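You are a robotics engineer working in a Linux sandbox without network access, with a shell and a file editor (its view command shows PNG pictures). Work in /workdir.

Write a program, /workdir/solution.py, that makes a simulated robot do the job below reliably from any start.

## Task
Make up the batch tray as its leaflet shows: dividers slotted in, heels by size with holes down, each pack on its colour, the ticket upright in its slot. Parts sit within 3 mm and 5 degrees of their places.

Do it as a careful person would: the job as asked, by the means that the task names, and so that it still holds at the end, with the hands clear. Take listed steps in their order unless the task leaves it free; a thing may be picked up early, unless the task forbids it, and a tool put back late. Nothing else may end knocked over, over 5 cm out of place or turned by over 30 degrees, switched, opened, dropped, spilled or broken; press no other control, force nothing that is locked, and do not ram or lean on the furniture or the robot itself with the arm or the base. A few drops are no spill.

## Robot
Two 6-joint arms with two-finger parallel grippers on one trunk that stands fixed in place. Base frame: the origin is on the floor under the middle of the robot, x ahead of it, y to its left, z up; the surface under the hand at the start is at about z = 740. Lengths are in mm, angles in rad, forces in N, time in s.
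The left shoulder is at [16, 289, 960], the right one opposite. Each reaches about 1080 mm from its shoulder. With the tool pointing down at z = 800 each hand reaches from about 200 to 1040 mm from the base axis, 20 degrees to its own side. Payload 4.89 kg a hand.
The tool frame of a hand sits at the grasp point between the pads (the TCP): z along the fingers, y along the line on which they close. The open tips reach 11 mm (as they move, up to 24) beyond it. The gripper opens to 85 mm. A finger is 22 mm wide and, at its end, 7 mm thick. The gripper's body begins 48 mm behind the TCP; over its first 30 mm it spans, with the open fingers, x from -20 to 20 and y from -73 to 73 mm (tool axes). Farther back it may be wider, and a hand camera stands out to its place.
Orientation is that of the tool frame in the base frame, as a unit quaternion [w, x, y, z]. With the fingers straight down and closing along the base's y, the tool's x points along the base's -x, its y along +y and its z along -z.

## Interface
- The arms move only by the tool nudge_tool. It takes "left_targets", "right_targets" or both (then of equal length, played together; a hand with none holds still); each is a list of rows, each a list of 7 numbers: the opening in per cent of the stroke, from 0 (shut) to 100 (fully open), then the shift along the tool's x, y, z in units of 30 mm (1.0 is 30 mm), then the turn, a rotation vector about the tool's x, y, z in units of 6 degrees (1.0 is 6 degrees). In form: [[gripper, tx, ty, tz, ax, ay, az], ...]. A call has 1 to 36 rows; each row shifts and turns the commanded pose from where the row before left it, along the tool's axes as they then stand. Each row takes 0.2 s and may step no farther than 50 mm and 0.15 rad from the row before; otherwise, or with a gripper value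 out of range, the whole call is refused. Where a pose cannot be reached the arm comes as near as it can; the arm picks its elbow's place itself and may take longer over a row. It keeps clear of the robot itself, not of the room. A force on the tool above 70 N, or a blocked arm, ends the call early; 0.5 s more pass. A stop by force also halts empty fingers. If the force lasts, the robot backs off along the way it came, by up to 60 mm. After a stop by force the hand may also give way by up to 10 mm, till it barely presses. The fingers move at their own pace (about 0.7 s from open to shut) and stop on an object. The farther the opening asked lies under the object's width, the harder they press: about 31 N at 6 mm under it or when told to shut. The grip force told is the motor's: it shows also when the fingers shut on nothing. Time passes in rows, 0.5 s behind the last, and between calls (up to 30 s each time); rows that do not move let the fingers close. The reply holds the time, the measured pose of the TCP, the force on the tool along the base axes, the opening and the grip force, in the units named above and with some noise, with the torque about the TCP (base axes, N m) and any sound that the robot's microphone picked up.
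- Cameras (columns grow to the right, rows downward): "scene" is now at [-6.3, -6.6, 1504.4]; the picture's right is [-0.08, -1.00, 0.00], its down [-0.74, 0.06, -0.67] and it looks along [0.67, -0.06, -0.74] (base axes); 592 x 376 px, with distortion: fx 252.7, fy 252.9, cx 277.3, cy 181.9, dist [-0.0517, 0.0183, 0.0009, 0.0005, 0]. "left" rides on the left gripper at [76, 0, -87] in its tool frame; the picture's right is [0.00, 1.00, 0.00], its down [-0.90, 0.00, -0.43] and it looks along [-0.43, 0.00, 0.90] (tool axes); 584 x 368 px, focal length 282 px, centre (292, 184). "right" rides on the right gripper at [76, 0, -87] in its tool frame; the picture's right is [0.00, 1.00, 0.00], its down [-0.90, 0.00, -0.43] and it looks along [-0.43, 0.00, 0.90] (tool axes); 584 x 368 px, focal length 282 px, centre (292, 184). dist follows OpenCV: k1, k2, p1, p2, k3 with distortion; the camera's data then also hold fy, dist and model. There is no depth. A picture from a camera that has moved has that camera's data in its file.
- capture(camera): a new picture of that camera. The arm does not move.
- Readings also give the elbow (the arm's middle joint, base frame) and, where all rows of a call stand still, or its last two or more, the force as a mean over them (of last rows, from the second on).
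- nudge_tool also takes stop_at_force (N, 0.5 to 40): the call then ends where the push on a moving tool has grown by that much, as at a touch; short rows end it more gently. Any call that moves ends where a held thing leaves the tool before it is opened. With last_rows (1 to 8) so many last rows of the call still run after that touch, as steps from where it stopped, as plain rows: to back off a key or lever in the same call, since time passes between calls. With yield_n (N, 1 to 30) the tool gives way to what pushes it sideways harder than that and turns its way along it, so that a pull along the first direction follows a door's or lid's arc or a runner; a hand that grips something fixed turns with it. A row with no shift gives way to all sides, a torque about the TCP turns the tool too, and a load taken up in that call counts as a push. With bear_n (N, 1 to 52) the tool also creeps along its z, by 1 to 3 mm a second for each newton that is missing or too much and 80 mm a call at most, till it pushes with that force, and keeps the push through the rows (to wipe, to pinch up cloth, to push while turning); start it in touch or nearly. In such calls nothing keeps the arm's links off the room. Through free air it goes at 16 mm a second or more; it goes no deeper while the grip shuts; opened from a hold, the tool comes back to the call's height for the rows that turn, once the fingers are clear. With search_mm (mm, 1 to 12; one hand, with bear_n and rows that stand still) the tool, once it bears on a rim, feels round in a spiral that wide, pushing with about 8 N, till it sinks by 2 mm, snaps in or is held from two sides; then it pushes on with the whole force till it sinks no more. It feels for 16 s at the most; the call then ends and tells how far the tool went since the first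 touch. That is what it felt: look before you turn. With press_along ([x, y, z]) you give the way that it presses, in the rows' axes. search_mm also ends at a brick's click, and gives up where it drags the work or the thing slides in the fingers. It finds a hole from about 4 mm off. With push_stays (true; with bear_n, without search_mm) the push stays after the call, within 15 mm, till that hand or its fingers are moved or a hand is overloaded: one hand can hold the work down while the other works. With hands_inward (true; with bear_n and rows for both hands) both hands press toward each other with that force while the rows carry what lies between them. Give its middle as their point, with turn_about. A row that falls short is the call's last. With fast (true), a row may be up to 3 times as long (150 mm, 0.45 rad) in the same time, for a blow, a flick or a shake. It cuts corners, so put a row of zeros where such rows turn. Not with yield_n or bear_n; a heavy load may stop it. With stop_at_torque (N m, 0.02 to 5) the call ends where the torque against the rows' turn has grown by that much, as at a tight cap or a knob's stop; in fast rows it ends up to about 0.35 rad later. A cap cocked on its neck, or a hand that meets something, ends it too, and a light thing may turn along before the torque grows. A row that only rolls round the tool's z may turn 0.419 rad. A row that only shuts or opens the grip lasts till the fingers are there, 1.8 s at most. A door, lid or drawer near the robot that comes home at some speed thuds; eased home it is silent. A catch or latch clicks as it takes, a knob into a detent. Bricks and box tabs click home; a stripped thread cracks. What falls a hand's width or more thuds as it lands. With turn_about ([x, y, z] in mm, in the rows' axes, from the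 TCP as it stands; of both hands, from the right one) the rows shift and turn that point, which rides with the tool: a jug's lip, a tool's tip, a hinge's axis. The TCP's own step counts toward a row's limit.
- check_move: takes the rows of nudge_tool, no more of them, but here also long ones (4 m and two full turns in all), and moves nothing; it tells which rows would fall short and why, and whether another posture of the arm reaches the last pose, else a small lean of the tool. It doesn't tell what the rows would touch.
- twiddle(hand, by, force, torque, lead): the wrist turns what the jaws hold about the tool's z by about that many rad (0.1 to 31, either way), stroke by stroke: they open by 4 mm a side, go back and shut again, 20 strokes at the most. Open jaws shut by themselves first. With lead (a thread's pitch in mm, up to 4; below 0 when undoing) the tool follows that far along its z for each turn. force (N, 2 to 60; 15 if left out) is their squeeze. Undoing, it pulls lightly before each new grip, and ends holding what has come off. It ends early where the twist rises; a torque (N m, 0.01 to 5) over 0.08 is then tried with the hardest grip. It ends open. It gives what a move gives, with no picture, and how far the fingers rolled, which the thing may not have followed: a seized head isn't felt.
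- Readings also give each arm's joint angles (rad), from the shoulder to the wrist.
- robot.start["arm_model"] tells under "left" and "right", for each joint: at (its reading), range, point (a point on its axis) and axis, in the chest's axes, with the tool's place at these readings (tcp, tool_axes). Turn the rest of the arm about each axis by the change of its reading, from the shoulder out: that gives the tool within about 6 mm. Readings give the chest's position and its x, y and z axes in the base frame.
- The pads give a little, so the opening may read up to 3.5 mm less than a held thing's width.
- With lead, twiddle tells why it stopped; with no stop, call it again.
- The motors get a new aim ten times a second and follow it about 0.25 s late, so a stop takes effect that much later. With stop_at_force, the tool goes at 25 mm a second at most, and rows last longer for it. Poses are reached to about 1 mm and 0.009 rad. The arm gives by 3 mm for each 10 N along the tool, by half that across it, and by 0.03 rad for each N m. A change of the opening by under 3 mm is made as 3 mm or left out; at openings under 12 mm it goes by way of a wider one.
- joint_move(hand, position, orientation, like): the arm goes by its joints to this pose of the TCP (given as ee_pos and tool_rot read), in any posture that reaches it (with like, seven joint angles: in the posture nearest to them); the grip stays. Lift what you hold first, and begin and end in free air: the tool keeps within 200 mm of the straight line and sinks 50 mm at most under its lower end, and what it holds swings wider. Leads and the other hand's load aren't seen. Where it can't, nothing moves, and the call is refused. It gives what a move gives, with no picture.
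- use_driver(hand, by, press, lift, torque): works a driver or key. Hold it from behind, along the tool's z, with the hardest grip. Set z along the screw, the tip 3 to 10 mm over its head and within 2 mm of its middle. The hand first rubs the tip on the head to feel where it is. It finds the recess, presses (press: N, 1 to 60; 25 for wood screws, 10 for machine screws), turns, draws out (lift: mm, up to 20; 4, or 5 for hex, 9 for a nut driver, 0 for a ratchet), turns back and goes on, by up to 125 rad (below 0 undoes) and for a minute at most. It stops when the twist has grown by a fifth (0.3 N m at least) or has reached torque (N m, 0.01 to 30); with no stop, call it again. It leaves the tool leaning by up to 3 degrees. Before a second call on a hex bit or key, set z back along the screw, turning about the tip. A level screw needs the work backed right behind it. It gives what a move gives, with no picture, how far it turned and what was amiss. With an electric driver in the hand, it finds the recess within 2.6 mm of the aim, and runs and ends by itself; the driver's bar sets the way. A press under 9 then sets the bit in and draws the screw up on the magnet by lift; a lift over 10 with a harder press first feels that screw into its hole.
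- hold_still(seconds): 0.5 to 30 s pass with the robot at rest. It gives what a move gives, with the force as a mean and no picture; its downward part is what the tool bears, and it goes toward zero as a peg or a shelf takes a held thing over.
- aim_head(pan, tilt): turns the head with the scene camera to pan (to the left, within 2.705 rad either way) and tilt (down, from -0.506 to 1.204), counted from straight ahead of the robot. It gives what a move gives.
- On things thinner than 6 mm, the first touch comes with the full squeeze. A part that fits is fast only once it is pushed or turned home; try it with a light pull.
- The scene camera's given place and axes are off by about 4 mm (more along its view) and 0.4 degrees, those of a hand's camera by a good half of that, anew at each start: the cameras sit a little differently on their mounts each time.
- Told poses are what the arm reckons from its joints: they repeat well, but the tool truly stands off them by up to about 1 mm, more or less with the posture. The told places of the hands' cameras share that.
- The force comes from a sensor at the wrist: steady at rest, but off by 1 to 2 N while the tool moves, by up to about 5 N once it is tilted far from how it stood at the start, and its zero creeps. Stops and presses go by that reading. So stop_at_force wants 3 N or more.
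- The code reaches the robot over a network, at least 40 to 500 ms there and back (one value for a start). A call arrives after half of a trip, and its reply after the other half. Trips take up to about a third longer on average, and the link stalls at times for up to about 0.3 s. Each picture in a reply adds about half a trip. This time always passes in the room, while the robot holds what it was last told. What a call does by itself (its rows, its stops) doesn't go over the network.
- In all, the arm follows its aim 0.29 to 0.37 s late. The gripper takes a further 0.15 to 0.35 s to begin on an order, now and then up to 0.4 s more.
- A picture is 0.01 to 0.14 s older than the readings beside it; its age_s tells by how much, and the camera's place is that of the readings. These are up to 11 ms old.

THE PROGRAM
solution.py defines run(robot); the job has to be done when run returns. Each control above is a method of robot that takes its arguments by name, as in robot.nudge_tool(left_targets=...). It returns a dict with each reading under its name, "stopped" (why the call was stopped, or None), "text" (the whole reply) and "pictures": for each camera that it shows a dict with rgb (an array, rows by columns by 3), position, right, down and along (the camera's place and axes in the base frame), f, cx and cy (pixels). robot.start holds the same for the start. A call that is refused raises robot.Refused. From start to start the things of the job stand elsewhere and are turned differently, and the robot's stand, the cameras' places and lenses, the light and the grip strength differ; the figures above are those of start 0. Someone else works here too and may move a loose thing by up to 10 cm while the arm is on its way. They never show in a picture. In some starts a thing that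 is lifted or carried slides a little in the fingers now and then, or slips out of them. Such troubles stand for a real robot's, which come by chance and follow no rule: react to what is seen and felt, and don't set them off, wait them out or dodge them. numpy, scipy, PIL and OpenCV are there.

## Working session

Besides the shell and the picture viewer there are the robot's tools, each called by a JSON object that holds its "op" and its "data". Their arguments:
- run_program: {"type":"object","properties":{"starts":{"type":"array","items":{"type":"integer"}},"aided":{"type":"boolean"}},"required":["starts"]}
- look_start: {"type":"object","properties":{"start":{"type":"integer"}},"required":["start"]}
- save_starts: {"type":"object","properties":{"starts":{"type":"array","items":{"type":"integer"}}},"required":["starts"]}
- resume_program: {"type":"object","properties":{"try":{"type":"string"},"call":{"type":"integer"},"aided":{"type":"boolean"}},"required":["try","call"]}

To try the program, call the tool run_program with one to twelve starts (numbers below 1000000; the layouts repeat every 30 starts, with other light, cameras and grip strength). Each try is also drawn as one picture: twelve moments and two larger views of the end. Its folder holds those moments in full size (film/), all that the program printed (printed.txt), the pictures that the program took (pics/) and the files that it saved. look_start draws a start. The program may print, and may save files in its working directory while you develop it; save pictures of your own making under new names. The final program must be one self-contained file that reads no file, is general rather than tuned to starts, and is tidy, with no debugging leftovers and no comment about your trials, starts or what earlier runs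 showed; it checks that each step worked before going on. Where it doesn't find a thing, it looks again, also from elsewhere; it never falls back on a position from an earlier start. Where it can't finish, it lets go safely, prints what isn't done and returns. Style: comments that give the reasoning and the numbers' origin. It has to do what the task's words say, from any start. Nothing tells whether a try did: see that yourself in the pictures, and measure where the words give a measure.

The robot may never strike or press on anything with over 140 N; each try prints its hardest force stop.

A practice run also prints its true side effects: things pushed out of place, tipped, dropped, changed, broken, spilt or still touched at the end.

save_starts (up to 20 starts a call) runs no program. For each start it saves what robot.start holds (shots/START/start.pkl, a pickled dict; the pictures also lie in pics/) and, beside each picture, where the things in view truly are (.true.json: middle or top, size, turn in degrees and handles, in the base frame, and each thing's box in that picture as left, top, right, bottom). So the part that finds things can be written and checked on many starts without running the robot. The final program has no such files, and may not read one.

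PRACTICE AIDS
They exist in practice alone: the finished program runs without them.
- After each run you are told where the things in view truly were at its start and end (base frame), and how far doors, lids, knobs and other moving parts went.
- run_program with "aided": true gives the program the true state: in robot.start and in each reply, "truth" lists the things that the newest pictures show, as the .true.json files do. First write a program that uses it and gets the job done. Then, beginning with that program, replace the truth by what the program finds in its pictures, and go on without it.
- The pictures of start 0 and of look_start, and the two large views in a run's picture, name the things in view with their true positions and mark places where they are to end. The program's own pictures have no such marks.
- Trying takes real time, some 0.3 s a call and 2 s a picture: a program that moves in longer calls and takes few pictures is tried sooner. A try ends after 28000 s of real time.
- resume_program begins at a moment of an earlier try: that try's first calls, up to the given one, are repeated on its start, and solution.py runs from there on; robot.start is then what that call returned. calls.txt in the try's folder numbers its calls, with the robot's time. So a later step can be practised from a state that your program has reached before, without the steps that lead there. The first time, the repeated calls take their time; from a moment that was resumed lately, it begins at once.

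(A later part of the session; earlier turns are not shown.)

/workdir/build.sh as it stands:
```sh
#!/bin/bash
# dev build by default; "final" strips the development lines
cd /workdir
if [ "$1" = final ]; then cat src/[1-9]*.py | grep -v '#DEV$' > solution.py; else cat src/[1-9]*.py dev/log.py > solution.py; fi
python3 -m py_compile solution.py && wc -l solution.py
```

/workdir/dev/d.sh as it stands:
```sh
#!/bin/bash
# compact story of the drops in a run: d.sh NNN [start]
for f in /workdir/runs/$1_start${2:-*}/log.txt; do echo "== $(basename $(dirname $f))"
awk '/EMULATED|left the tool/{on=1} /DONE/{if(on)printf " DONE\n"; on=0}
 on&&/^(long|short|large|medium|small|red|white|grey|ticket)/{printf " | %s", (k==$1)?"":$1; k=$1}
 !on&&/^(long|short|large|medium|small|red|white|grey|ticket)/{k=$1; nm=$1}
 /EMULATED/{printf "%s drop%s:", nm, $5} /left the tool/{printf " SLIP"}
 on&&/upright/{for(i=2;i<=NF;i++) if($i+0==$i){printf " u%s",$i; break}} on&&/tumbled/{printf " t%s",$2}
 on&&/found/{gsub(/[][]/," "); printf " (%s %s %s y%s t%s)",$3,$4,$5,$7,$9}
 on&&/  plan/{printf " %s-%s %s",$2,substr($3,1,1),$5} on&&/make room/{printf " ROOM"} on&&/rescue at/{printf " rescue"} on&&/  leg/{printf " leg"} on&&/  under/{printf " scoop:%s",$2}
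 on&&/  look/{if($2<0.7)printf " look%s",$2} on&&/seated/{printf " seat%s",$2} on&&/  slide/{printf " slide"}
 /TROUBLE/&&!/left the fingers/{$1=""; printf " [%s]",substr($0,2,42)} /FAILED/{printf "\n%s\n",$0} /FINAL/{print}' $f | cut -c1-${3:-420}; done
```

{"op": "run_program", "data": {"starts": [136,135,140,141,142], "aided": true}}

```text
start 136: the program ran to its end; ended at 459 s after 159 calls; force stops 0; side effects: none; picture: runs/034_start136/film.png
truly, at the start (base frame, mm): wooden batch tray middle [698.0, -9.0, 754.0], turned -88.0 degrees; small bare heel middle [603.0, -430.0, 748.0], turned 54.0 degrees; small bare heel middle [717.0, 412.0, 748.0], turned 2.0 degrees; banded pack of grey covers middle [578.0, -296.0, 751.0], turned -120.0 degrees; medium bare heel middle [566.0, 418.0, 749.0], turned -113.0 degrees; medium bare heel middle [797.0, -364.0, 749.0], turned -45.0 degrees; banded pack of white covers middle [843.0, -263.0, 751.0], turned -158.0 degrees; large bare heel middle [900.0, -369.0, 751.0], turned 73.0 degrees; large bare heel middle [671.0, 488.0, 751.0], turned -113.0 degrees; banded pack of red covers middle [698.0, -300.0, 751.0], turned -82.0 degrees; long divider middle [748.0, 300.0, 757.0], turned 5.0 degrees; short divider middle [754.0, 240.0, 757.0], turned 5.0 degrees; long divider middle [751.0, 270.0, 757.0], turned 5.0 degrees; short divider middle [756.0, 210.0, 757.0], turned 5.0 degrees; yellow batch ticket middle [885.0, 55.0, 775.0], turned -81.0 degrees; divider rack middle [752.0, 255.0, 747.0], turned -85.0 degrees
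truly, at the end (base frame, mm): wooden batch tray middle [696.0, -8.0, 754.0], turned -88.0 degrees; small bare heel middle [603.0, -430.0, 748.0], turned 54.0 degrees; small bare heel middle [717.0, 412.0, 748.0], turned 2.0 degrees; banded pack of grey covers middle [578.0, -296.0, 751.0], turned -120.0 degrees; medium bare heel middle [566.0, 418.0, 749.0], turned -113.0 degrees; medium bare heel middle [797.0, -364.0, 749.0], turned -45.0 degrees; banded pack of white covers middle [843.0, -263.0, 751.0], turned -158.0 degrees; large bare heel middle [900.0, -369.0, 751.0], turned 73.0 degrees; large bare heel middle [671.0, 488.0, 751.0], turned -113.0 degrees; banded pack of red covers middle [698.0, -300.0, 751.0], turned -82.0 degrees; long divider middle [728.0, -7.0, 757.0], turned -88.0 degrees; short divider middle [687.0, 69.0, 757.0], turned 2.0 degrees; long divider middle [651.0, -10.0, 757.0], turned -88.0 degrees; short divider middle [689.0, -13.0, 757.0], turned 2.0 degrees; yellow batch ticket middle [886.0, 55.0, 775.0], turned -81.0 degrees; feed plate middle [660.0, -560.0, 761.0], turned 0.0 degrees
Trying again, as the part has left the fingers.
Trying again, as the part has left the fingers.
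Trying again, as the part has left the fingers.
Trying again, as the part has left the fingers.
The tray is made up, and every part was seen in its place.

start 135: the program ran to its end; ended at 470 s after 184 calls; force stops 0; side effects: none; picture: runs/034_start135/film.png
truly, at the start (base frame, mm): wooden batch tray middle [717.0, -66.0, 754.0], turned -80.0 degrees; small bare heel middle [604.0, -464.0, 748.0], turned 86.0 degrees; small bare heel middle [925.0, 359.0, 748.0], turned 95.0 degrees; banded pack of grey covers middle [665.0, -379.0, 751.0], turned 177.0 degrees; medium bare heel middle [605.0, 241.0, 749.0], turned 89.0 degrees; medium bare heel middle [677.0, -512.0, 749.0], turned -49.0 degrees; banded pack of white covers middle [1006.0, -334.0, 751.0], turned -30.0 degrees; large bare heel middle [863.0, -510.0, 751.0], turned -104.0 degrees; large bare heel middle [718.0, 403.0, 751.0], turned 147.0 degrees; banded pack of red covers middle [801.0, -374.0, 751.0], turned 67.0 degrees; long divider middle [816.0, 242.0, 757.0], turned -2.0 degrees; short divider middle [814.0, 182.0, 757.0], turned -2.0 degrees; long divider middle [815.0, 212.0, 757.0], turned -2.0 degrees; short divider middle [813.0, 152.0, 757.0], turned -2.0 degrees; yellow batch ticket middle [929.0, 5.0, 775.0], turned -88.0 degrees; feed plate middle [710.0, -610.0, 761.0], turned 0.0 degrees
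truly, at the end (base frame, mm): wooden batch tray middle [714.0, -67.0, 754.0], turned -79.0 degrees; small bare heel middle [604.0, -464.0, 748.0], turned 86.0 degrees; small bare heel middle [925.0, 359.0, 748.0], turned 95.0 degrees; banded pack of grey covers middle [665.0, -379.0, 751.0], turned 177.0 degrees; medium bare heel middle [605.0, 241.0, 749.0], turned 89.0 degrees; medium bare heel middle [677.0, -512.0, 749.0], turned -49.0 degrees; banded pack of white covers middle [1006.0, -334.0, 751.0], turned -30.0 degrees; large bare heel middle [863.0, -510.0, 751.0], turned -104.0 degrees; large bare heel middle [718.0, 403.0, 751.0], turned 147.0 degrees; banded pack of red covers middle [801.0, -374.0, 751.0], turned 67.0 degrees; long divider middle [746.0, -62.0, 757.0], turned -80.0 degrees; short divider middle [694.0, 8.0, 757.0], turned 10.0 degrees; long divider middle [669.0, -76.0, 757.0], turned -80.0 degrees; short divider middle [708.0, -72.0, 757.0], turned 10.0 degrees; yellow batch ticket middle [931.0, 5.0, 775.0], turned -88.0 degrees; feed plate middle [710.0, -610.0, 761.0], turned 0.0 degrees
Trying again, as the part has left the fingers.
Trying again, as the part has left the fingers.
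Trying again, as the part has left the fingers.
Trying again, as there is no room for the fingers at the short divider.
Trying again, as the part has left the fingers.
The tray is made up, and every part was seen in its place.

start 140: the program ran to its end; ended at 458 s after 186 calls; force stops 0; side effects: none; picture: runs/034_start140/film.png
truly, at the start (base frame, mm): wooden batch tray middle [585.0, 12.0, 754.0], turned -90.0 degrees; small bare heel middle [475.0, -489.0, 748.0], turned 168.0 degrees; small bare heel middle [655.0, 384.0, 748.0], turned -177.0 degrees; banded pack of grey covers middle [532.0, -333.0, 751.0], turned -63.0 degrees; medium bare heel middle [469.0, 415.0, 749.0], turned -154.0 degrees; medium bare heel middle [712.0, -409.0, 749.0], turned -74.0 degrees; banded pack of white covers middle [799.0, -291.0, 751.0], turned 176.0 degrees; large bare heel middle [820.0, -400.0, 751.0], turned -139.0 degrees; large bare heel middle [570.0, 476.0, 751.0], turned -86.0 degrees; banded pack of red covers middle [650.0, -255.0, 751.0], turned 104.0 degrees; long divider middle [579.0, 321.0, 757.0], turned -5.0 degrees; short divider middle [574.0, 261.0, 757.0], turned -5.0 degrees; long divider middle [577.0, 291.0, 757.0], turned -5.0 degrees; short divider middle [571.0, 231.0, 757.0], turned -5.0 degrees; yellow batch ticket middle [794.0, 150.0, 775.0], turned -56.0 degrees; divider rack middle [575.0, 276.0, 747.0], turned -95.0 degrees
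truly, at the end (base frame, mm): wooden batch tray middle [584.0, 10.0, 754.0], turned -90.0 degrees; small bare heel middle [475.0, -489.0, 748.0], turned 168.0 degrees; small bare heel middle [655.0, 384.0, 748.0], turned -177.0 degrees; banded pack of grey covers middle [532.0, -333.0, 751.0], turned -63.0 degrees; medium bare heel middle [469.0, 415.0, 749.0], turned -154.0 degrees; medium bare heel middle [712.0, -409.0, 749.0], turned -74.0 degrees; banded pack of white covers middle [799.0, -291.0, 751.0], turned 176.0 degrees; large bare heel middle [820.0, -400.0, 751.0], turned -139.0 degrees; large bare heel middle [570.0, 476.0, 751.0], turned -86.0 degrees; banded pack of red covers middle [650.0, -255.0, 751.0], turned 104.0 degrees; long divider middle [616.0, 11.0, 757.0], turned -90.0 degrees; short divider middle [577.0, 88.0, 757.0], turned 0.0 degrees; long divider middle [538.0, 10.0, 757.0], turned -90.0 degrees; short divider middle [577.0, 6.0, 757.0], turned 0.0 degrees; yellow batch ticket middle [794.0, 150.0, 775.0], turned -56.0 degrees; address label middle [653.0, 535.0, 815.0], turned -90.0 degrees
Trying again, as the part has left the fingers.
Trying again, as the part has left the fingers.
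The long divider did not go in and is put aside.
Trying again, as the part has left the fingers.
Trying again, as the part has left the fingers.
The tray is made up, and every part was seen in its place.

start 141: the program ran to its end; ended at 816 s after 252 calls; force stops 0; side effects: none; picture: runs/034_start141/film.png
truly, at the start (base frame, mm): wooden batch tray middle [777.0, 115.0, 754.0], turned -90.0 degrees; small bare heel middle [670.0, -368.0, 748.0], turned -94.0 degrees; small bare heel middle [884.0, 485.0, 748.0], turned -121.0 degrees; banded pack of grey covers middle [697.0, -191.0, 751.0], turned -99.0 degrees; medium bare heel middle [666.0, 516.0, 749.0], turned 136.0 degrees; medium bare heel middle [811.0, -333.0, 749.0], turned -165.0 degrees; banded pack of white covers middle [964.0, -221.0, 751.0], turned 27.0 degrees; large bare heel middle [990.0, -328.0, 751.0], turned 40.0 degrees; large bare heel middle [776.0, 462.0, 751.0], turned 41.0 degrees; banded pack of red covers middle [821.0, -191.0, 751.0], turned -99.0 degrees; long divider middle [805.0, 400.0, 757.0], turned 0.0 degrees; short divider middle [805.0, 340.0, 757.0], turned 0.0 degrees; long divider middle [805.0, 370.0, 757.0], turned 0.0 degrees; short divider middle [805.0, 310.0, 757.0], turned 0.0 degrees; yellow batch ticket middle [951.0, 156.0, 775.0], turned -87.0 degrees; feed plate middle [760.0, -460.0, 761.0], turned 0.0 degrees
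truly, at the end (base frame, mm): wooden batch tray middle [777.0, 115.0, 754.0], turned -90.0 degrees; small bare heel middle [670.0, -368.0, 748.0], turned -94.0 degrees; small bare heel middle [884.0, 485.0, 748.0], turned -121.0 degrees; banded pack of grey covers middle [697.0, -191.0, 751.0], turned -99.0 degrees; medium bare heel middle [666.0, 516.0, 749.0], turned 136.0 degrees; medium bare heel middle [811.0, -333.0, 749.0], turned -165.0 degrees; banded pack of white covers middle [964.0, -221.0, 751.0], turned 27.0 degrees; large bare heel middle [990.0, -328.0, 751.0], turned 40.0 degrees; large bare heel middle [776.0, 462.0, 751.0], turned 41.0 degrees; banded pack of red covers middle [821.0, -191.0, 751.0], turned -99.0 degrees; long divider middle [809.0, 115.0, 757.0], turned -90.0 degrees; short divider middle [770.0, 193.0, 757.0], turned 0.0 degrees; long divider middle [731.0, 115.0, 757.0], turned -90.0 degrees; short divider middle [770.0, 111.0, 757.0], turned 0.0 degrees; yellow batch ticket middle [951.0, 156.0, 775.0], turned -87.0 degrees; star nut middle [663.0, -600.0, 749.0], turned -90.0 degrees
Trying again, as the part has left the fingers.
Trying again, as the part has left the fingers.
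Trying again, as there is no way to take the long divider.
Trying again, as there is no way to take the long divider.
Trying again, as the part has left the fingers.
Trying again, as the part has left the fingers.
The tray is made up, and every part was seen in its place.

start 142: the program ran to its end; ended at 314 s after 87 calls; force stops 0; side effects: none; picture: runs/034_start142/film.png
truly, at the start (base frame, mm): wooden batch tray middle [792.0, 47.0, 754.0], turned -88.0 degrees; small bare heel middle [699.0, -421.0, 748.0], turned 104.0 degrees; small bare heel middle [1066.0, 359.0, 748.0], turned 143.0 degrees; banded pack of grey covers middle [687.0, -223.0, 751.0], turned -66.0 degrees; medium bare heel middle [669.0, 476.0, 749.0], turned -168.0 degrees; medium bare heel middle [768.0, -403.0, 749.0], turned 93.0 degrees; banded pack of white covers middle [953.0, -184.0, 751.0], turned -12.0 degrees; large bare heel middle [978.0, -305.0, 751.0], turned -128.0 degrees; large bare heel middle [874.0, 435.0, 751.0], turned 52.0 degrees; banded pack of red covers middle [810.0, -225.0, 751.0], turned -101.0 degrees; long divider middle [799.0, 345.0, 757.0], turned 2.0 degrees; short divider middle [800.0, 285.0, 757.0], turned 2.0 degrees; long divider middle [799.0, 315.0, 757.0], turned 2.0 degrees; short divider middle [801.0, 255.0, 757.0], turned 2.0 degrees; yellow batch ticket middle [995.0, 68.0, 775.0], turned -100.0 degrees; divider rack middle [800.0, 300.0, 747.0], turned -88.0 degrees
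truly, at the end (base frame, mm): wooden batch tray middle [792.0, 47.0, 754.0], turned -88.0 degrees; small bare heel middle [699.0, -421.0, 748.0], turned 104.0 degrees; small bare heel middle [1066.0, 359.0, 748.0], turned 143.0 degrees; banded pack of grey covers middle [687.0, -223.0, 751.0], turned -66.0 degrees; medium bare heel middle [669.0, 476.0, 749.0], turned -168.0 degrees; medium bare heel middle [768.0, -403.0, 749.0], turned 93.0 degrees; banded pack of white covers middle [953.0, -184.0, 751.0], turned -12.0 degrees; large bare heel middle [978.0, -305.0, 751.0], turned -128.0 degrees; large bare heel middle [874.0, 435.0, 751.0], turned 52.0 degrees; banded pack of red covers middle [810.0, -225.0, 751.0], turned -101.0 degrees; long divider middle [816.0, 141.0, 772.0], turned -59.0 degrees; short divider middle [800.0, 286.0, 757.0], turned 2.0 degrees; long divider middle [799.0, 316.0, 757.0], turned 2.0 degrees; short divider middle [801.0, 256.0, 757.0], turned 2.0 degrees; yellow batch ticket middle [995.0, 68.0, 775.0], turned -100.0 degrees; star nut middle [663.0, -650.0, 749.0], turned -90.0 degrees
Trying again, as the part has left the fingers.
Stopped, as the long divider was not found. Not done: long divider, long divider, short divider, short divider.
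```

```bash
cd /workdir && bash dev/d.sh 034; ./build.sh final
```

```text
== 034_start135
long drop9: u0.62 t0.97 (0.2 -0.3 1.2 y-0.4 t90) |  Relay-l 13.5 seat0.0 DONE
long drop1: u0.62 t0.83 (0.4 -0.3 -1. y-0.1 t59) |  Relay-l 16.6 seat-0.7 DONE
short drop4: u0.52 t0.99 (-1.3 -0. -0.8 y-179.9 t90) |  Relay-l 13.3 [there is no room for the fingers at the sh] |  Relay-l 13.3 seat-0.5 DONE
short drop7: u0.37 t0.95 (0.2 0.8 0.6 y179.9 t0) |  Plan-r 4.5 seat-1.0 DONE
FINAL [] [0.6 0.2 0.3 0.2]
== 034_start136
long drop7: u0.56 t0.9 (-0.3 -0.2 1.3 y-0.4 t0) |  Plan-l 5.1 seat-0.3 DONE
long drop9: u0.55 t0.82 (-1.4 -1.3 0.8 y-0.3 t0) |  Plan-l 4.9 seat-0.4 DONE
short drop5: u0.36 t0.97 (0.3 -0.2 0.8 y179.9 t0) |  Plan-l 4.5 seat0.1 DONE
short drop5: u0.3 t0.98 (-0.3 -1.2 -0.9 y179.9 t90) |  Relay-l 12.4 seat0.1 DONE
FINAL [] [0.2 1.7 0.4 0.6]
== 034_start140
long drop3: u0.46 t0.96 (-0.5 0.6 0. y0.5 t90) |  Relay-l 11.7 seat-1.0 DONE
long drop6: u0.66 t0.89 (0.2 -0.8 0.4 y0.4 t0) |  Plan-l 4.1 seat3.4 seat3.2 u0.86 (-0.5 0.4 0. y-0.1 t0) |  Plan-l 3.7 seat-0.5 DONE
short drop4: u0.32 t0.98 (0.1 -1. 1. y0.1 t0) |  Plan-l 3.7 seat-0.8 DONE
short drop3: u0.33 t0.96 (-0.3 -0.5 0.6 y0.1 t0) |  Plan-l 3.9 seat-0.9 DONE
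FINAL [] [0.1 0.1 0.3 0.3]
== 034_start141
long drop4: u0.5 t0.89 (-0.4 -0. 0.8 y0.4 t90) |  Relay-l 16.9 seat1.9 DONE
long drop9: u0.56 t0.65 u0.66 t0.79 u0.31 t0.7 (-276.2 -177.3 272.5 y-55.9 t0) |  [there is no way to take the long divider] u0.22 t0.7 (-355. -295.9 -139.9 y-55.9 t0) |  [there is no way to take the long divider] u0.37 t0.62 u0.59 t0.11 u0.6 t0.45 u0.55 t0.57 u0.6 t0.67 u0.54 t0.83 u0.46 t0.82 (-1.1 1.5 1.1 y0.3 t0) |  Plan-l 5.4 seat-0.1 DONE
short drop4: u0.23 t0.97 (-0.6 -0.3 -0.2 y0.1 t0) |  Plan-l 4.5 seat0.5 DONE
short drop3: u0.29 t0.96 (-0.6 0.1 -1.1 y0.0 t90) |  Relay-l 12.9 seat1.7 DONE
FINAL [] [0.2 1.1 0.5 0.1]
== 034_start142
long drop11: u0.46 t0.66 u0.32 t0.86 u0.31 t0.61 u0.65 t0.85 u0.3 t0.62 u0.49 t0.68 u0.17 t0.0 (long divider was yfound t)
FAILED the long divider was not found
2144 solution.py
```

```bash
cd /workdir && ls && wc -l src/* && cat build.sh && cat src/1_head.py src/2_shapes.py
```

```text
__pycache__
build.sh
dev
heel_print.pickle
montage.py
old
pics
runs
shapes.pickle
shots
show.py
solution.py
src
start0
t24.py
t25.py
t26.py
t27.py
t28.py
t29.py
truth.py
v
    78 src/1_head.py
   280 src/2_shapes.py
   322 src/3_vision.py
   187 src/4_arms.py
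   253 src/5_scene.py
   418 src/6_plan.py
   642 src/7_job.py
  2180 total
#!/bin/bash
# dev build by default; "final" strips the development lines
cd /workdir
if [ "$1" = final ]; then cat src/[1-9]*.py | grep -v '#DEV$' > solution.py; else cat src/[1-9]*.py dev/log.py > solution.py; fi
python3 -m py_compile solution.py && wc -l solution.py
"""Make up the batch tray: dividers, heels, packs and ticket, in the leaflet's order.

Every thing is found by fitting a model of its edges to pictures of the hand cameras. Each part
is looked at right before it is taken, measured again in the fingers right before it is put in,
and checked once more where it lies. Lengths are in mm, angles in rad, forces in N; a pose is a
4 x 4 matrix in the base frame.
"""
import collections
import contextlib
import copy
import functools
import itertools

import cv2
import numpy as np
from scipy import ndimage, stats
from scipy.spatial.transform import Rotation

DEG = np.pi / 180
HANDS = ("left", "right")
SIDE = {"left": 1, "right": -1}
OTHER = {"left": "right", "right": "left"}


# ------------------------------------------------------------------------------------ poses

def frame(position=(0, 0, 0), turn=(0, 0, 0)):
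    pose = np.eye(4)
    pose[:3, :3] = cv2.Rodrigues(np.array(turn, float))[0]
    pose[:3, 3] = position
    return pose


def flat(x, y, z, yaw=0.0):
    return frame((x, y, z), (0, 0, yaw))


def pitched(angle):
    return frame(turn=(0, angle, 0))


def raised(pose, height):
    return frame((0, 0, height)) @ pose


def inverse(pose):
    return np.linalg.inv(pose)


def apply(pose, points):
    return np.asarray(points, float) @ pose[:3, :3].T + pose[:3, 3]


def offset(a, b):
    """Shift and rotation vector that lead from pose a to pose b, in a's axes."""
    step = inverse(a) @ b
    return np.r_[step[:3, 3], Rotation.from_matrix(step[:3, :3]).as_rotvec()]


def distance(a, b):
    return np.linalg.norm(a[:2, 3] - b[:2, 3])


def yaw_of(pose):
    return np.arctan2(pose[1, 0], pose[0, 0])


def is_level(pose):
    return pose[2, 2] > np.cos(0.5 * DEG)


def wrap(angle):
    return (angle + np.pi) % (2 * np.pi) - np.pi


def corners(xs, ys, zs):
    return np.array(list(itertools.product(xs, ys, zs)), float)


# ----------------------------------------------------------------------------------- shapes
# All sizes were measured on close pictures of the parts. The tray's frame lies on the bench under
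# the middle of its inside: x along its length toward the packs, y toward the ticket's slot.
# A part's frame lies in the middle of its underside and is parallel to the tray's once it is in.

BENCH = 740.0                   # height of the bench top
FLOOR, RIM = 6.0, 28.0          # the tray's floor and the top of its walls, over the bench
INSIDE = (160.0, 117.0)         # half length and half width between the walls
WALL = 8.0
ROWS = {"large": 78.0, "medium": 0.0, "small": -78.0, "red": 78.0, "white": 0.0, "grey": -78.0}
HEEL_COLUMNS = (-119.0, -37.0)
PACK_COLUMN = 82.0
LONG_SLOTS, SHORT_SLOTS = (39.0, -39.0), (-78.0, 4.0)   # the long dividers are notched at SHORT_SLOTS
TICKET_SLOT = (82.0, 132.0)

DIVIDER_LENGTH = {"long": 318.8, "short": 232.8}
DIVIDER_THICKNESS, DIVIDER_HEIGHT = 4.0, 22.0
NOTCH = [(-4.3, 0), (-2.4, 3.5), (-2.4, 11), (2.4, 11), (2.4, 3.5), (4.3, 0)]      # along the edge, depth
TICKET_SIZE = (66.0, 2.0, 55.0)
TICKET_IN_STAND, TICKET_IN_SLOT = 8.0, 12.0     # heights of its lower edge over the bench
RACK = (("short", -45.0), ("short", -15.0), ("long", 15.0), ("long", 45.0))     # across the rack
HEEL_SIZE = {"large": (60.0, 51.0, 17.2), "medium": (53.0, 45.0, 14.9), "small": (46.0, 39.0, 12.3)}
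HEEL_SLOPE = 0.158              # the top rises toward the round back; the third size is its middle
HEEL_WIDEST = 0.103             # so many lengths behind the middle
PACK_HEIGHT = 21.5
# The top cover is 0.85 mm larger all round than the printed patch, and lies a little askew on its stack.
TOP_COVER = {"red": (1.0, 0.2, 0.35 * DEG), "white": (-0.3, -1.0, 0.55 * DEG), "grey": (1.1, 0.6, -1.5 * DEG)}

# Right halves of the coloured patches, from the hollow side to the bulging side.
PACK_HALF = {
    "red": [(0, -12.1), (8, -12.5), (19.4, -14.2), (51.3, -22.6), (57, -23.5), (59.2, -22.8),
            (63, -19.1), (68.3, -15.5), (70.5, -12), (71.5, -7.5), (70.3, -3.9), (66.7, -0.9),
            (55, 6.7), (38.5, 15.4), (30.5, 18.6), (20.5, 21.7), (8, 23.7), (0, 24.2)],
    "white": [(0, -12.2), (6, -12.3), (15.4, -13.7), (27.8, -16.7), (49, -23), (53.3, -23.5),
              (54.8, -22.9), (58, -18.6), (64, -15.1), (66.3, -10.5), (67, -5), (62.9, -1.1), (55, 4.8),
              (45.3, 10.8), (36.3, 15.5), (28.1, 18.9), (19.1, 21.9), (9.4, 23.7), (0, 24.1)],
    "grey": [(0, -12.2), (5.3, -12.3), (15.9, -14.1), (44.8, -22.8), (48.7, -23.1), (52.7, -18.6),
             (58.9, -15.3), (61.3, -11), (62.1, -5.5), (58.6, -1.6), (50.8, 4.6), (42.9, 10),
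             (30.6, 16.8), (17.5, 21.4), (9.6, 23.1), (0, 23.7)],
}

# The letters printed in the heels' cells, clockwise, so that the bright floor is on the left.
LETTER = {
    "large": [(8.8, -11.2), (-7.8, -11.2), (-7.8, 11.3), (-3.5, 11.3), (-3.5, -7.5), (8.8, -7.5)],
    "medium": [(-9.7, -9.1), (-9.7, 9.5), (-4.5, 9.5), (-0.1, -4), (4.3, 9.5), (9.4, 9.5), (9.4, -9.1),
               (6.2, -9.1), (6.2, 4.8), (1.2, -9.1), (-1.2, -9.1), (-6.5, 4.8), (-6.5, -9.1)],
    "small": [(-6.3, -10.2), (-9, -7.8), (-9.7, -5.4), (-6, -4.8), (-3.3, -7.6), (0.9, -8.1),
              (3.9, -7.3), (5.2, -4.6), (2.9, -2.1), (-4.2, -0.3), (-7.5, 1.5), (-8.9, 4.7),
              (-8.2, 8.5), (-5.5, 10.7), (-1.9, 11.6), (3.7, 11.3), (6.4, 10.2), (8.3, 6.8),
              (4.9, 5.9), (2.6, 8.2), (-1.2, 8.7), (-3.8, 7.8), (-4.8, 5.4), (-2.9, 3.2), (4.4, 1.4),
              (7.7, -0.3), (9.4, -4.5), (8.6, -7.9), (6, -10.2), (2.9, -11.2), (-2.8, -11.2)],
}

# What an edge looks like: brighter on its left, an outline that may step either way, or a thin
# dark line. ABSENT marks where a BRIGHT_LEFT edge must not go on: in a notch or past an end.
BRIGHT_LEFT, OUTLINE, LINE, ABSENT = range(4)
LIT = 0.25


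def heel_outline(size):
    """Anticlockwise: a flat front, nearly straight flanks and half an ellipse for the back."""
    length, width, _ = HEEL_SIZE[size]
    arc = np.linspace(-np.pi / 2, np.pi / 2, 25)
    back = np.c_[length * (HEEL_WIDEST + (0.5 - HEEL_WIDEST) * np.cos(arc)), width / 2 * np.sin(arc)]
    return np.r_[[(-length / 2, -0.465 * width)], back, [(-length / 2, 0.465 * width)]]


def pack_outline(colour):
    half = np.array(PACK_HALF[colour], float)
    return np.r_[half, half[-2:0:-1] * (-1, 1)]


def grown(outline, margin):
    side = np.roll(outline, -1, 0) - outline
    after = side[:, ::-1] * (1, -1) / np.linalg.norm(side, axis=1)[:, None]
    before = np.roll(after, 1, 0)
    return outline + margin * (before + after) / (1 + np.sum(before * after, 1))[:, None]


def rectangle(half_x, half_y):
    return np.array([(-half_x, -half_y), (half_x, -half_y), (half_x, half_y), (-half_x, half_y)])


def at_height(outline, z):
    outline = np.asarray(outline, float)
    return np.c_[outline, np.broadcast_to(z, len(outline))]


def along(path, spacing):
    """Points at about that spacing along a path, and its direction at each."""
    steps = np.diff(path, axis=0)
    lengths = np.linalg.norm(steps, axis=1)
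    starts = np.r_[0, np.cumsum(lengths)]
    count = max(1, round(starts[-1] / spacing))
    stations = (np.arange(count) + 0.5) * starts[-1] / count
    piece = np.searchsorted(starts, stations) - 1
    tangents = steps[piece] / lengths[piece, None]
    return path[piece] + tangents * (stations - starts[piece])[:, None], tangents


class Model:
    """Points along a thing's edges, and boxes of its own that can hide them, in its frame."""

    def __init__(self, through=(0, 0, 0)):
        self.through = np.array(through, float)     # from a plate's face to its back
        self.points, self.tangents = np.zeros((0, 3)), np.zeros((0, 3))
        self.kinds = np.zeros(0, int)
        self.boxes, self.relief = [], None

    def trace(self, path, kind, spacing=2.0, closed=True):
        path = np.array(path, float)
        points, tangents = along(np.r_[path, path[:1]] if closed else path, spacing)
        self.points, self.tangents = np.r_[self.points, points], np.r_[self.tangents, tangents]
        self.kinds = np.r_[self.kinds, np.full(len(points), kind)]
        return self

    def join(self, other, pose):
        self.points = np.r_[self.points, apply(pose, other.points)]
        self.tangents = np.r_[self.tangents, other.tangents @ pose[:3, :3].T]
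        self.kinds = np.r_[self.kinds, other.kinds]
        return self

    def block(self, points, margin):
        """Hide what lies behind the box round these points. Edges on its top stay in view."""
        self.boxes.append((points.min(0) - (margin, margin, -0.05), points.max(0) + (margin, margin, -0.05)))
        return self

    def among(self, relief):
        """The same model, but hidden where the things in that relief stand in front of it."""
        model = copy.copy(self)
        model.relief = relief
        return model

    def contour(self, pose, eye):
        """The points in the base frame. A plate's narrow side that is turned up is as bright as its face, so its far edge shows."""
        points, through = apply(pose, self.points), pose[:3, :3] @ self.through
        outward = np.cross(through, self.tangents @ pose[:3, :3].T)
        bright = (outward[:, 2] > LIT * np.linalg.norm(through)) & (np.sum(outward * (eye - points), 1) > 0)
        return points + bright[:, None] * through

    def in_sight(self, pose, eye):
        clear = np.ones(len(self.points), bool)
        if self.relief:
            points = apply(pose, self.points)
            rays = points + (eye - points) / (eye - points)[:, 2:] * np.arange(1.0, RIM, 2)[:, None, None]
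            clear = self.relief.depths(rays).max(0) < 2
        ray = apply(inverse(pose), eye) - self.points + 1e-9
        for low, high in self.boxes:
            a, b = (low - self.points) / ray, (high - self.points) / ray
            enter, leave = np.minimum(a, b).max(1), np.maximum(a, b).min(1)
            # A box behind the point does not hide it, but the point is then no part of an outline.
            clear &= (enter > leave) | ((leave < 0) & (self.kinds != OUTLINE))
        return clear


class Kind:
    """A kind of part: its footprint, its height and the edges that show when it is the right way up."""

    def __init__(self, name, family, outline, height, model, rest=0.0):
        self.name, self.family, self.outline, self.height, self.upright = name, family, outline, height, model
        self.rest = rest        # height of its underside over the bench before it is taken
        self.faces = {}         # of a plate, the edges that show when its side +y or -y is up
        self.half_length = outline[:, 0].max()
        ring = along(np.r_[outline, outline[:1]], 6.0)[0]
        self.body = np.concatenate([at_height(ring, z) for z in np.linspace(0, height, 4)])
        self.middle = frame((0, 0, height / 2))

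    def model(self, pose):
        # From 25 degrees on, a plate's face shows more of itself than its thin top.
        return self.faces[np.sign(pose[2, 1])] if self.faces and abs(pose[2, 1]) > 0.42 else self.upright

    def straightened(self, pose):
        """Upright, with its top where it was."""
        return flat(*apply(pose, (0, 0, self.height))[:2], pose[2, 3], yaw_of(pose))

    def __str__(self):
        return f"{self.name} {self.family}".strip()


def face_models(profile, thickness, kind):
    """Both faces of a plate from their (x, z) outline, which runs anticlockwise as seen from -y."""
    x, z = np.array(profile, float).T
    return {side: Model((0, -side * thickness, 0)).trace(np.c_[x, np.full(len(x), side * thickness / 2), z][::-side], kind)
            for side in (1, -1)}


def trace_bar(model, pose, start, end, kind, spacing=3.0):
    """Both edges of a divider's bright top, from start to end along it."""
    for way in (1, -1):
        edge = [(x, -way * DIVIDER_THICKNESS / 2, DIVIDER_HEIGHT) for x in (start, end)[::way]]
        model.trace(apply(pose, edge), kind, spacing, closed=False)


def divider_kind(name):
    half, height = DIVIDER_LENGTH[name] / 2, DIVIDER_HEIGHT
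    upper, lower = (SHORT_SLOTS, ()) if name == "long" else ((), LONG_SLOTS[::-1])
    mouths = [x + side * NOTCH[-1][0] for x in upper for side in (-1, 1)]
    stops = [-half] + mouths + [half]
    top = Model()
    for start, end in zip(stops[::2], stops[1::2]):
        trace_bar(top, frame(), start, end, BRIGHT_LEFT)
    for start, end in zip(mouths[::2], mouths[1::2]):
        trace_bar(top, frame(), start + 1.5, end - 1.5, ABSENT, 1.0)
    for way in (1, -1):
        top.trace([(way * half, way * y, height) for y in (-1.2, 1.2)], BRIGHT_LEFT, 0.4, closed=False)
        trace_bar(top, frame(), way * (half + 22) - 18, way * (half + 22) + 18, ABSENT)
    kind = Kind(name, "divider", rectangle(half, DIVIDER_THICKNESS / 2), height, top, rest=6.0)
    kind.faces = face_models(
        [(-half, 0)] + [(x + dx, depth) for x in lower for dx, depth in NOTCH] + [(half, 0), (half, height)]
        + [(x - dx, height - depth) for x in upper[::-1] for dx, depth in NOTCH] + [(-half, height)],
        DIVIDER_THICKNESS, BRIGHT_LEFT)
    return kind


def heel_kind(size):
    outline = heel_outline(size)
    top = at_height(outline, HEEL_SIZE[size][2] + HEEL_SLOPE * outline[:, 0])
    return Kind(size, "heel", outline, top[:, 2].max(), Model().trace(top, BRIGHT_LEFT))


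def pack_kind(colour):
    outline = grown(pack_outline(colour), 0.85)
    x, y, yaw = TOP_COVER[colour]
    top = apply(flat(x, y, 0, yaw), at_height(outline, PACK_HEIGHT))
    return Kind(colour, "pack", outline, PACK_HEIGHT, Model().trace(top, BRIGHT_LEFT))


def ticket_kind():
    length, thickness, height = TICKET_SIZE
    x, y = length / 2, thickness / 2
    standing, hidden = Model(), RIM - TICKET_IN_SLOT        # by its stand or its slot
    for side in (1, -1):
        standing.trace([(-x, side * y, hidden), (-x, side * y, height), (x, side * y, height), (x, side * y, hidden)],
                       OUTLINE, closed=False)
        # All that shows of its ends from straight above.
        standing.trace([(side * x, -0.5, height), (side * x, 0.5, height)], OUTLINE, 0.2, closed=False)
    standing.block(corners((-x, x), (-y, y), (0, height)), -0.05)
    kind = Kind("", "ticket", rectangle(x, y), height, standing, rest=TICKET_IN_STAND)
    kind.faces = face_models([(-x, 0), (x, 0), (x, height), (-x, height)], thickness, OUTLINE)
    return kind


DIVIDERS = {name: divider_kind(name) for name in DIVIDER_LENGTH}
HEELS = [heel_kind(size) for size in HEEL_SIZE]
PACKS = [pack_kind(colour) for colour in PACK_HALF]
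TICKET = ticket_kind()
# The ticket when it has fallen on a face, with its top toward -y, and the ticket's own frame in that one.
CARD_OUTLINE = rectangle(TICKET_SIZE[0] / 2, TICKET_SIZE[2] / 2)
CARD = Kind("fallen", "ticket", CARD_OUTLINE, TICKET_SIZE[1], Model().trace(at_height(CARD_OUTLINE, TICKET_SIZE[1]), OUTLINE))
TICKET_ON_CARD = frame((0, TICKET_SIZE[2] / 2, TICKET_SIZE[1] / 2), (np.pi / 2, 0, 0))

# The places in the tray's frame, in the leaflet's order. A plate that is the same at both ends may stand either way round.
PLACES = {
    DIVIDERS["long"]: [flat(0, y, FLOOR) for y in LONG_SLOTS],
    DIVIDERS["short"]: [flat(x, 0, FLOOR, way * np.pi / 2) for x in SHORT_SLOTS for way in (1, -1)],
    **{kind: [flat(x, ROWS[kind.name], FLOOR) for x in HEEL_COLUMNS] for kind in HEELS},
    **{kind: [flat(PACK_COLUMN, ROWS[kind.name], FLOOR)] for kind in PACKS},
    TICKET: [flat(*TICKET_SLOT, TICKET_IN_SLOT, yaw) for yaw in (0, np.pi)],
}


def tray_model(contents=()):
    """The prints on the tray's floor and the tops of its dividers; contents are (kind, pose in the tray)."""
    model, z = Model(), FLOOR + 0.3
    for size, x in itertools.product(HEEL_SIZE, HEEL_COLUMNS):
        model.trace(at_height(heel_outline(size) + (x, ROWS[size]), z), LINE, 4)
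        model.trace(at_height(np.add(LETTER[size], (x, ROWS[size])), z), BRIGHT_LEFT, 3)
    for colour in PACK_HALF:
        model.trace(at_height(pack_outline(colour) + (PACK_COLUMN + 0.2, ROWS[colour]), z), OUTLINE, 4)
    x, y = INSIDE
    for way in (1, -1):
        model.block(corners((way * x, way * (x + WALL)), (-y, y), (FLOOR, RIM)), 1.5)
        model.block(corners((-x, x), (way * y, way * (y + WALL)), (FLOOR, RIM)), 1.5)
    for kind, pose in contents:
        model.block(apply(pose, kind.body), 1.5)
        if kind.family == "divider" and is_level(pose):
            half = kind.half_length - 8        # short of the ribs
            trace_bar(model, pose, -half, half, BRIGHT_LEFT, 6.0)
    return model
```

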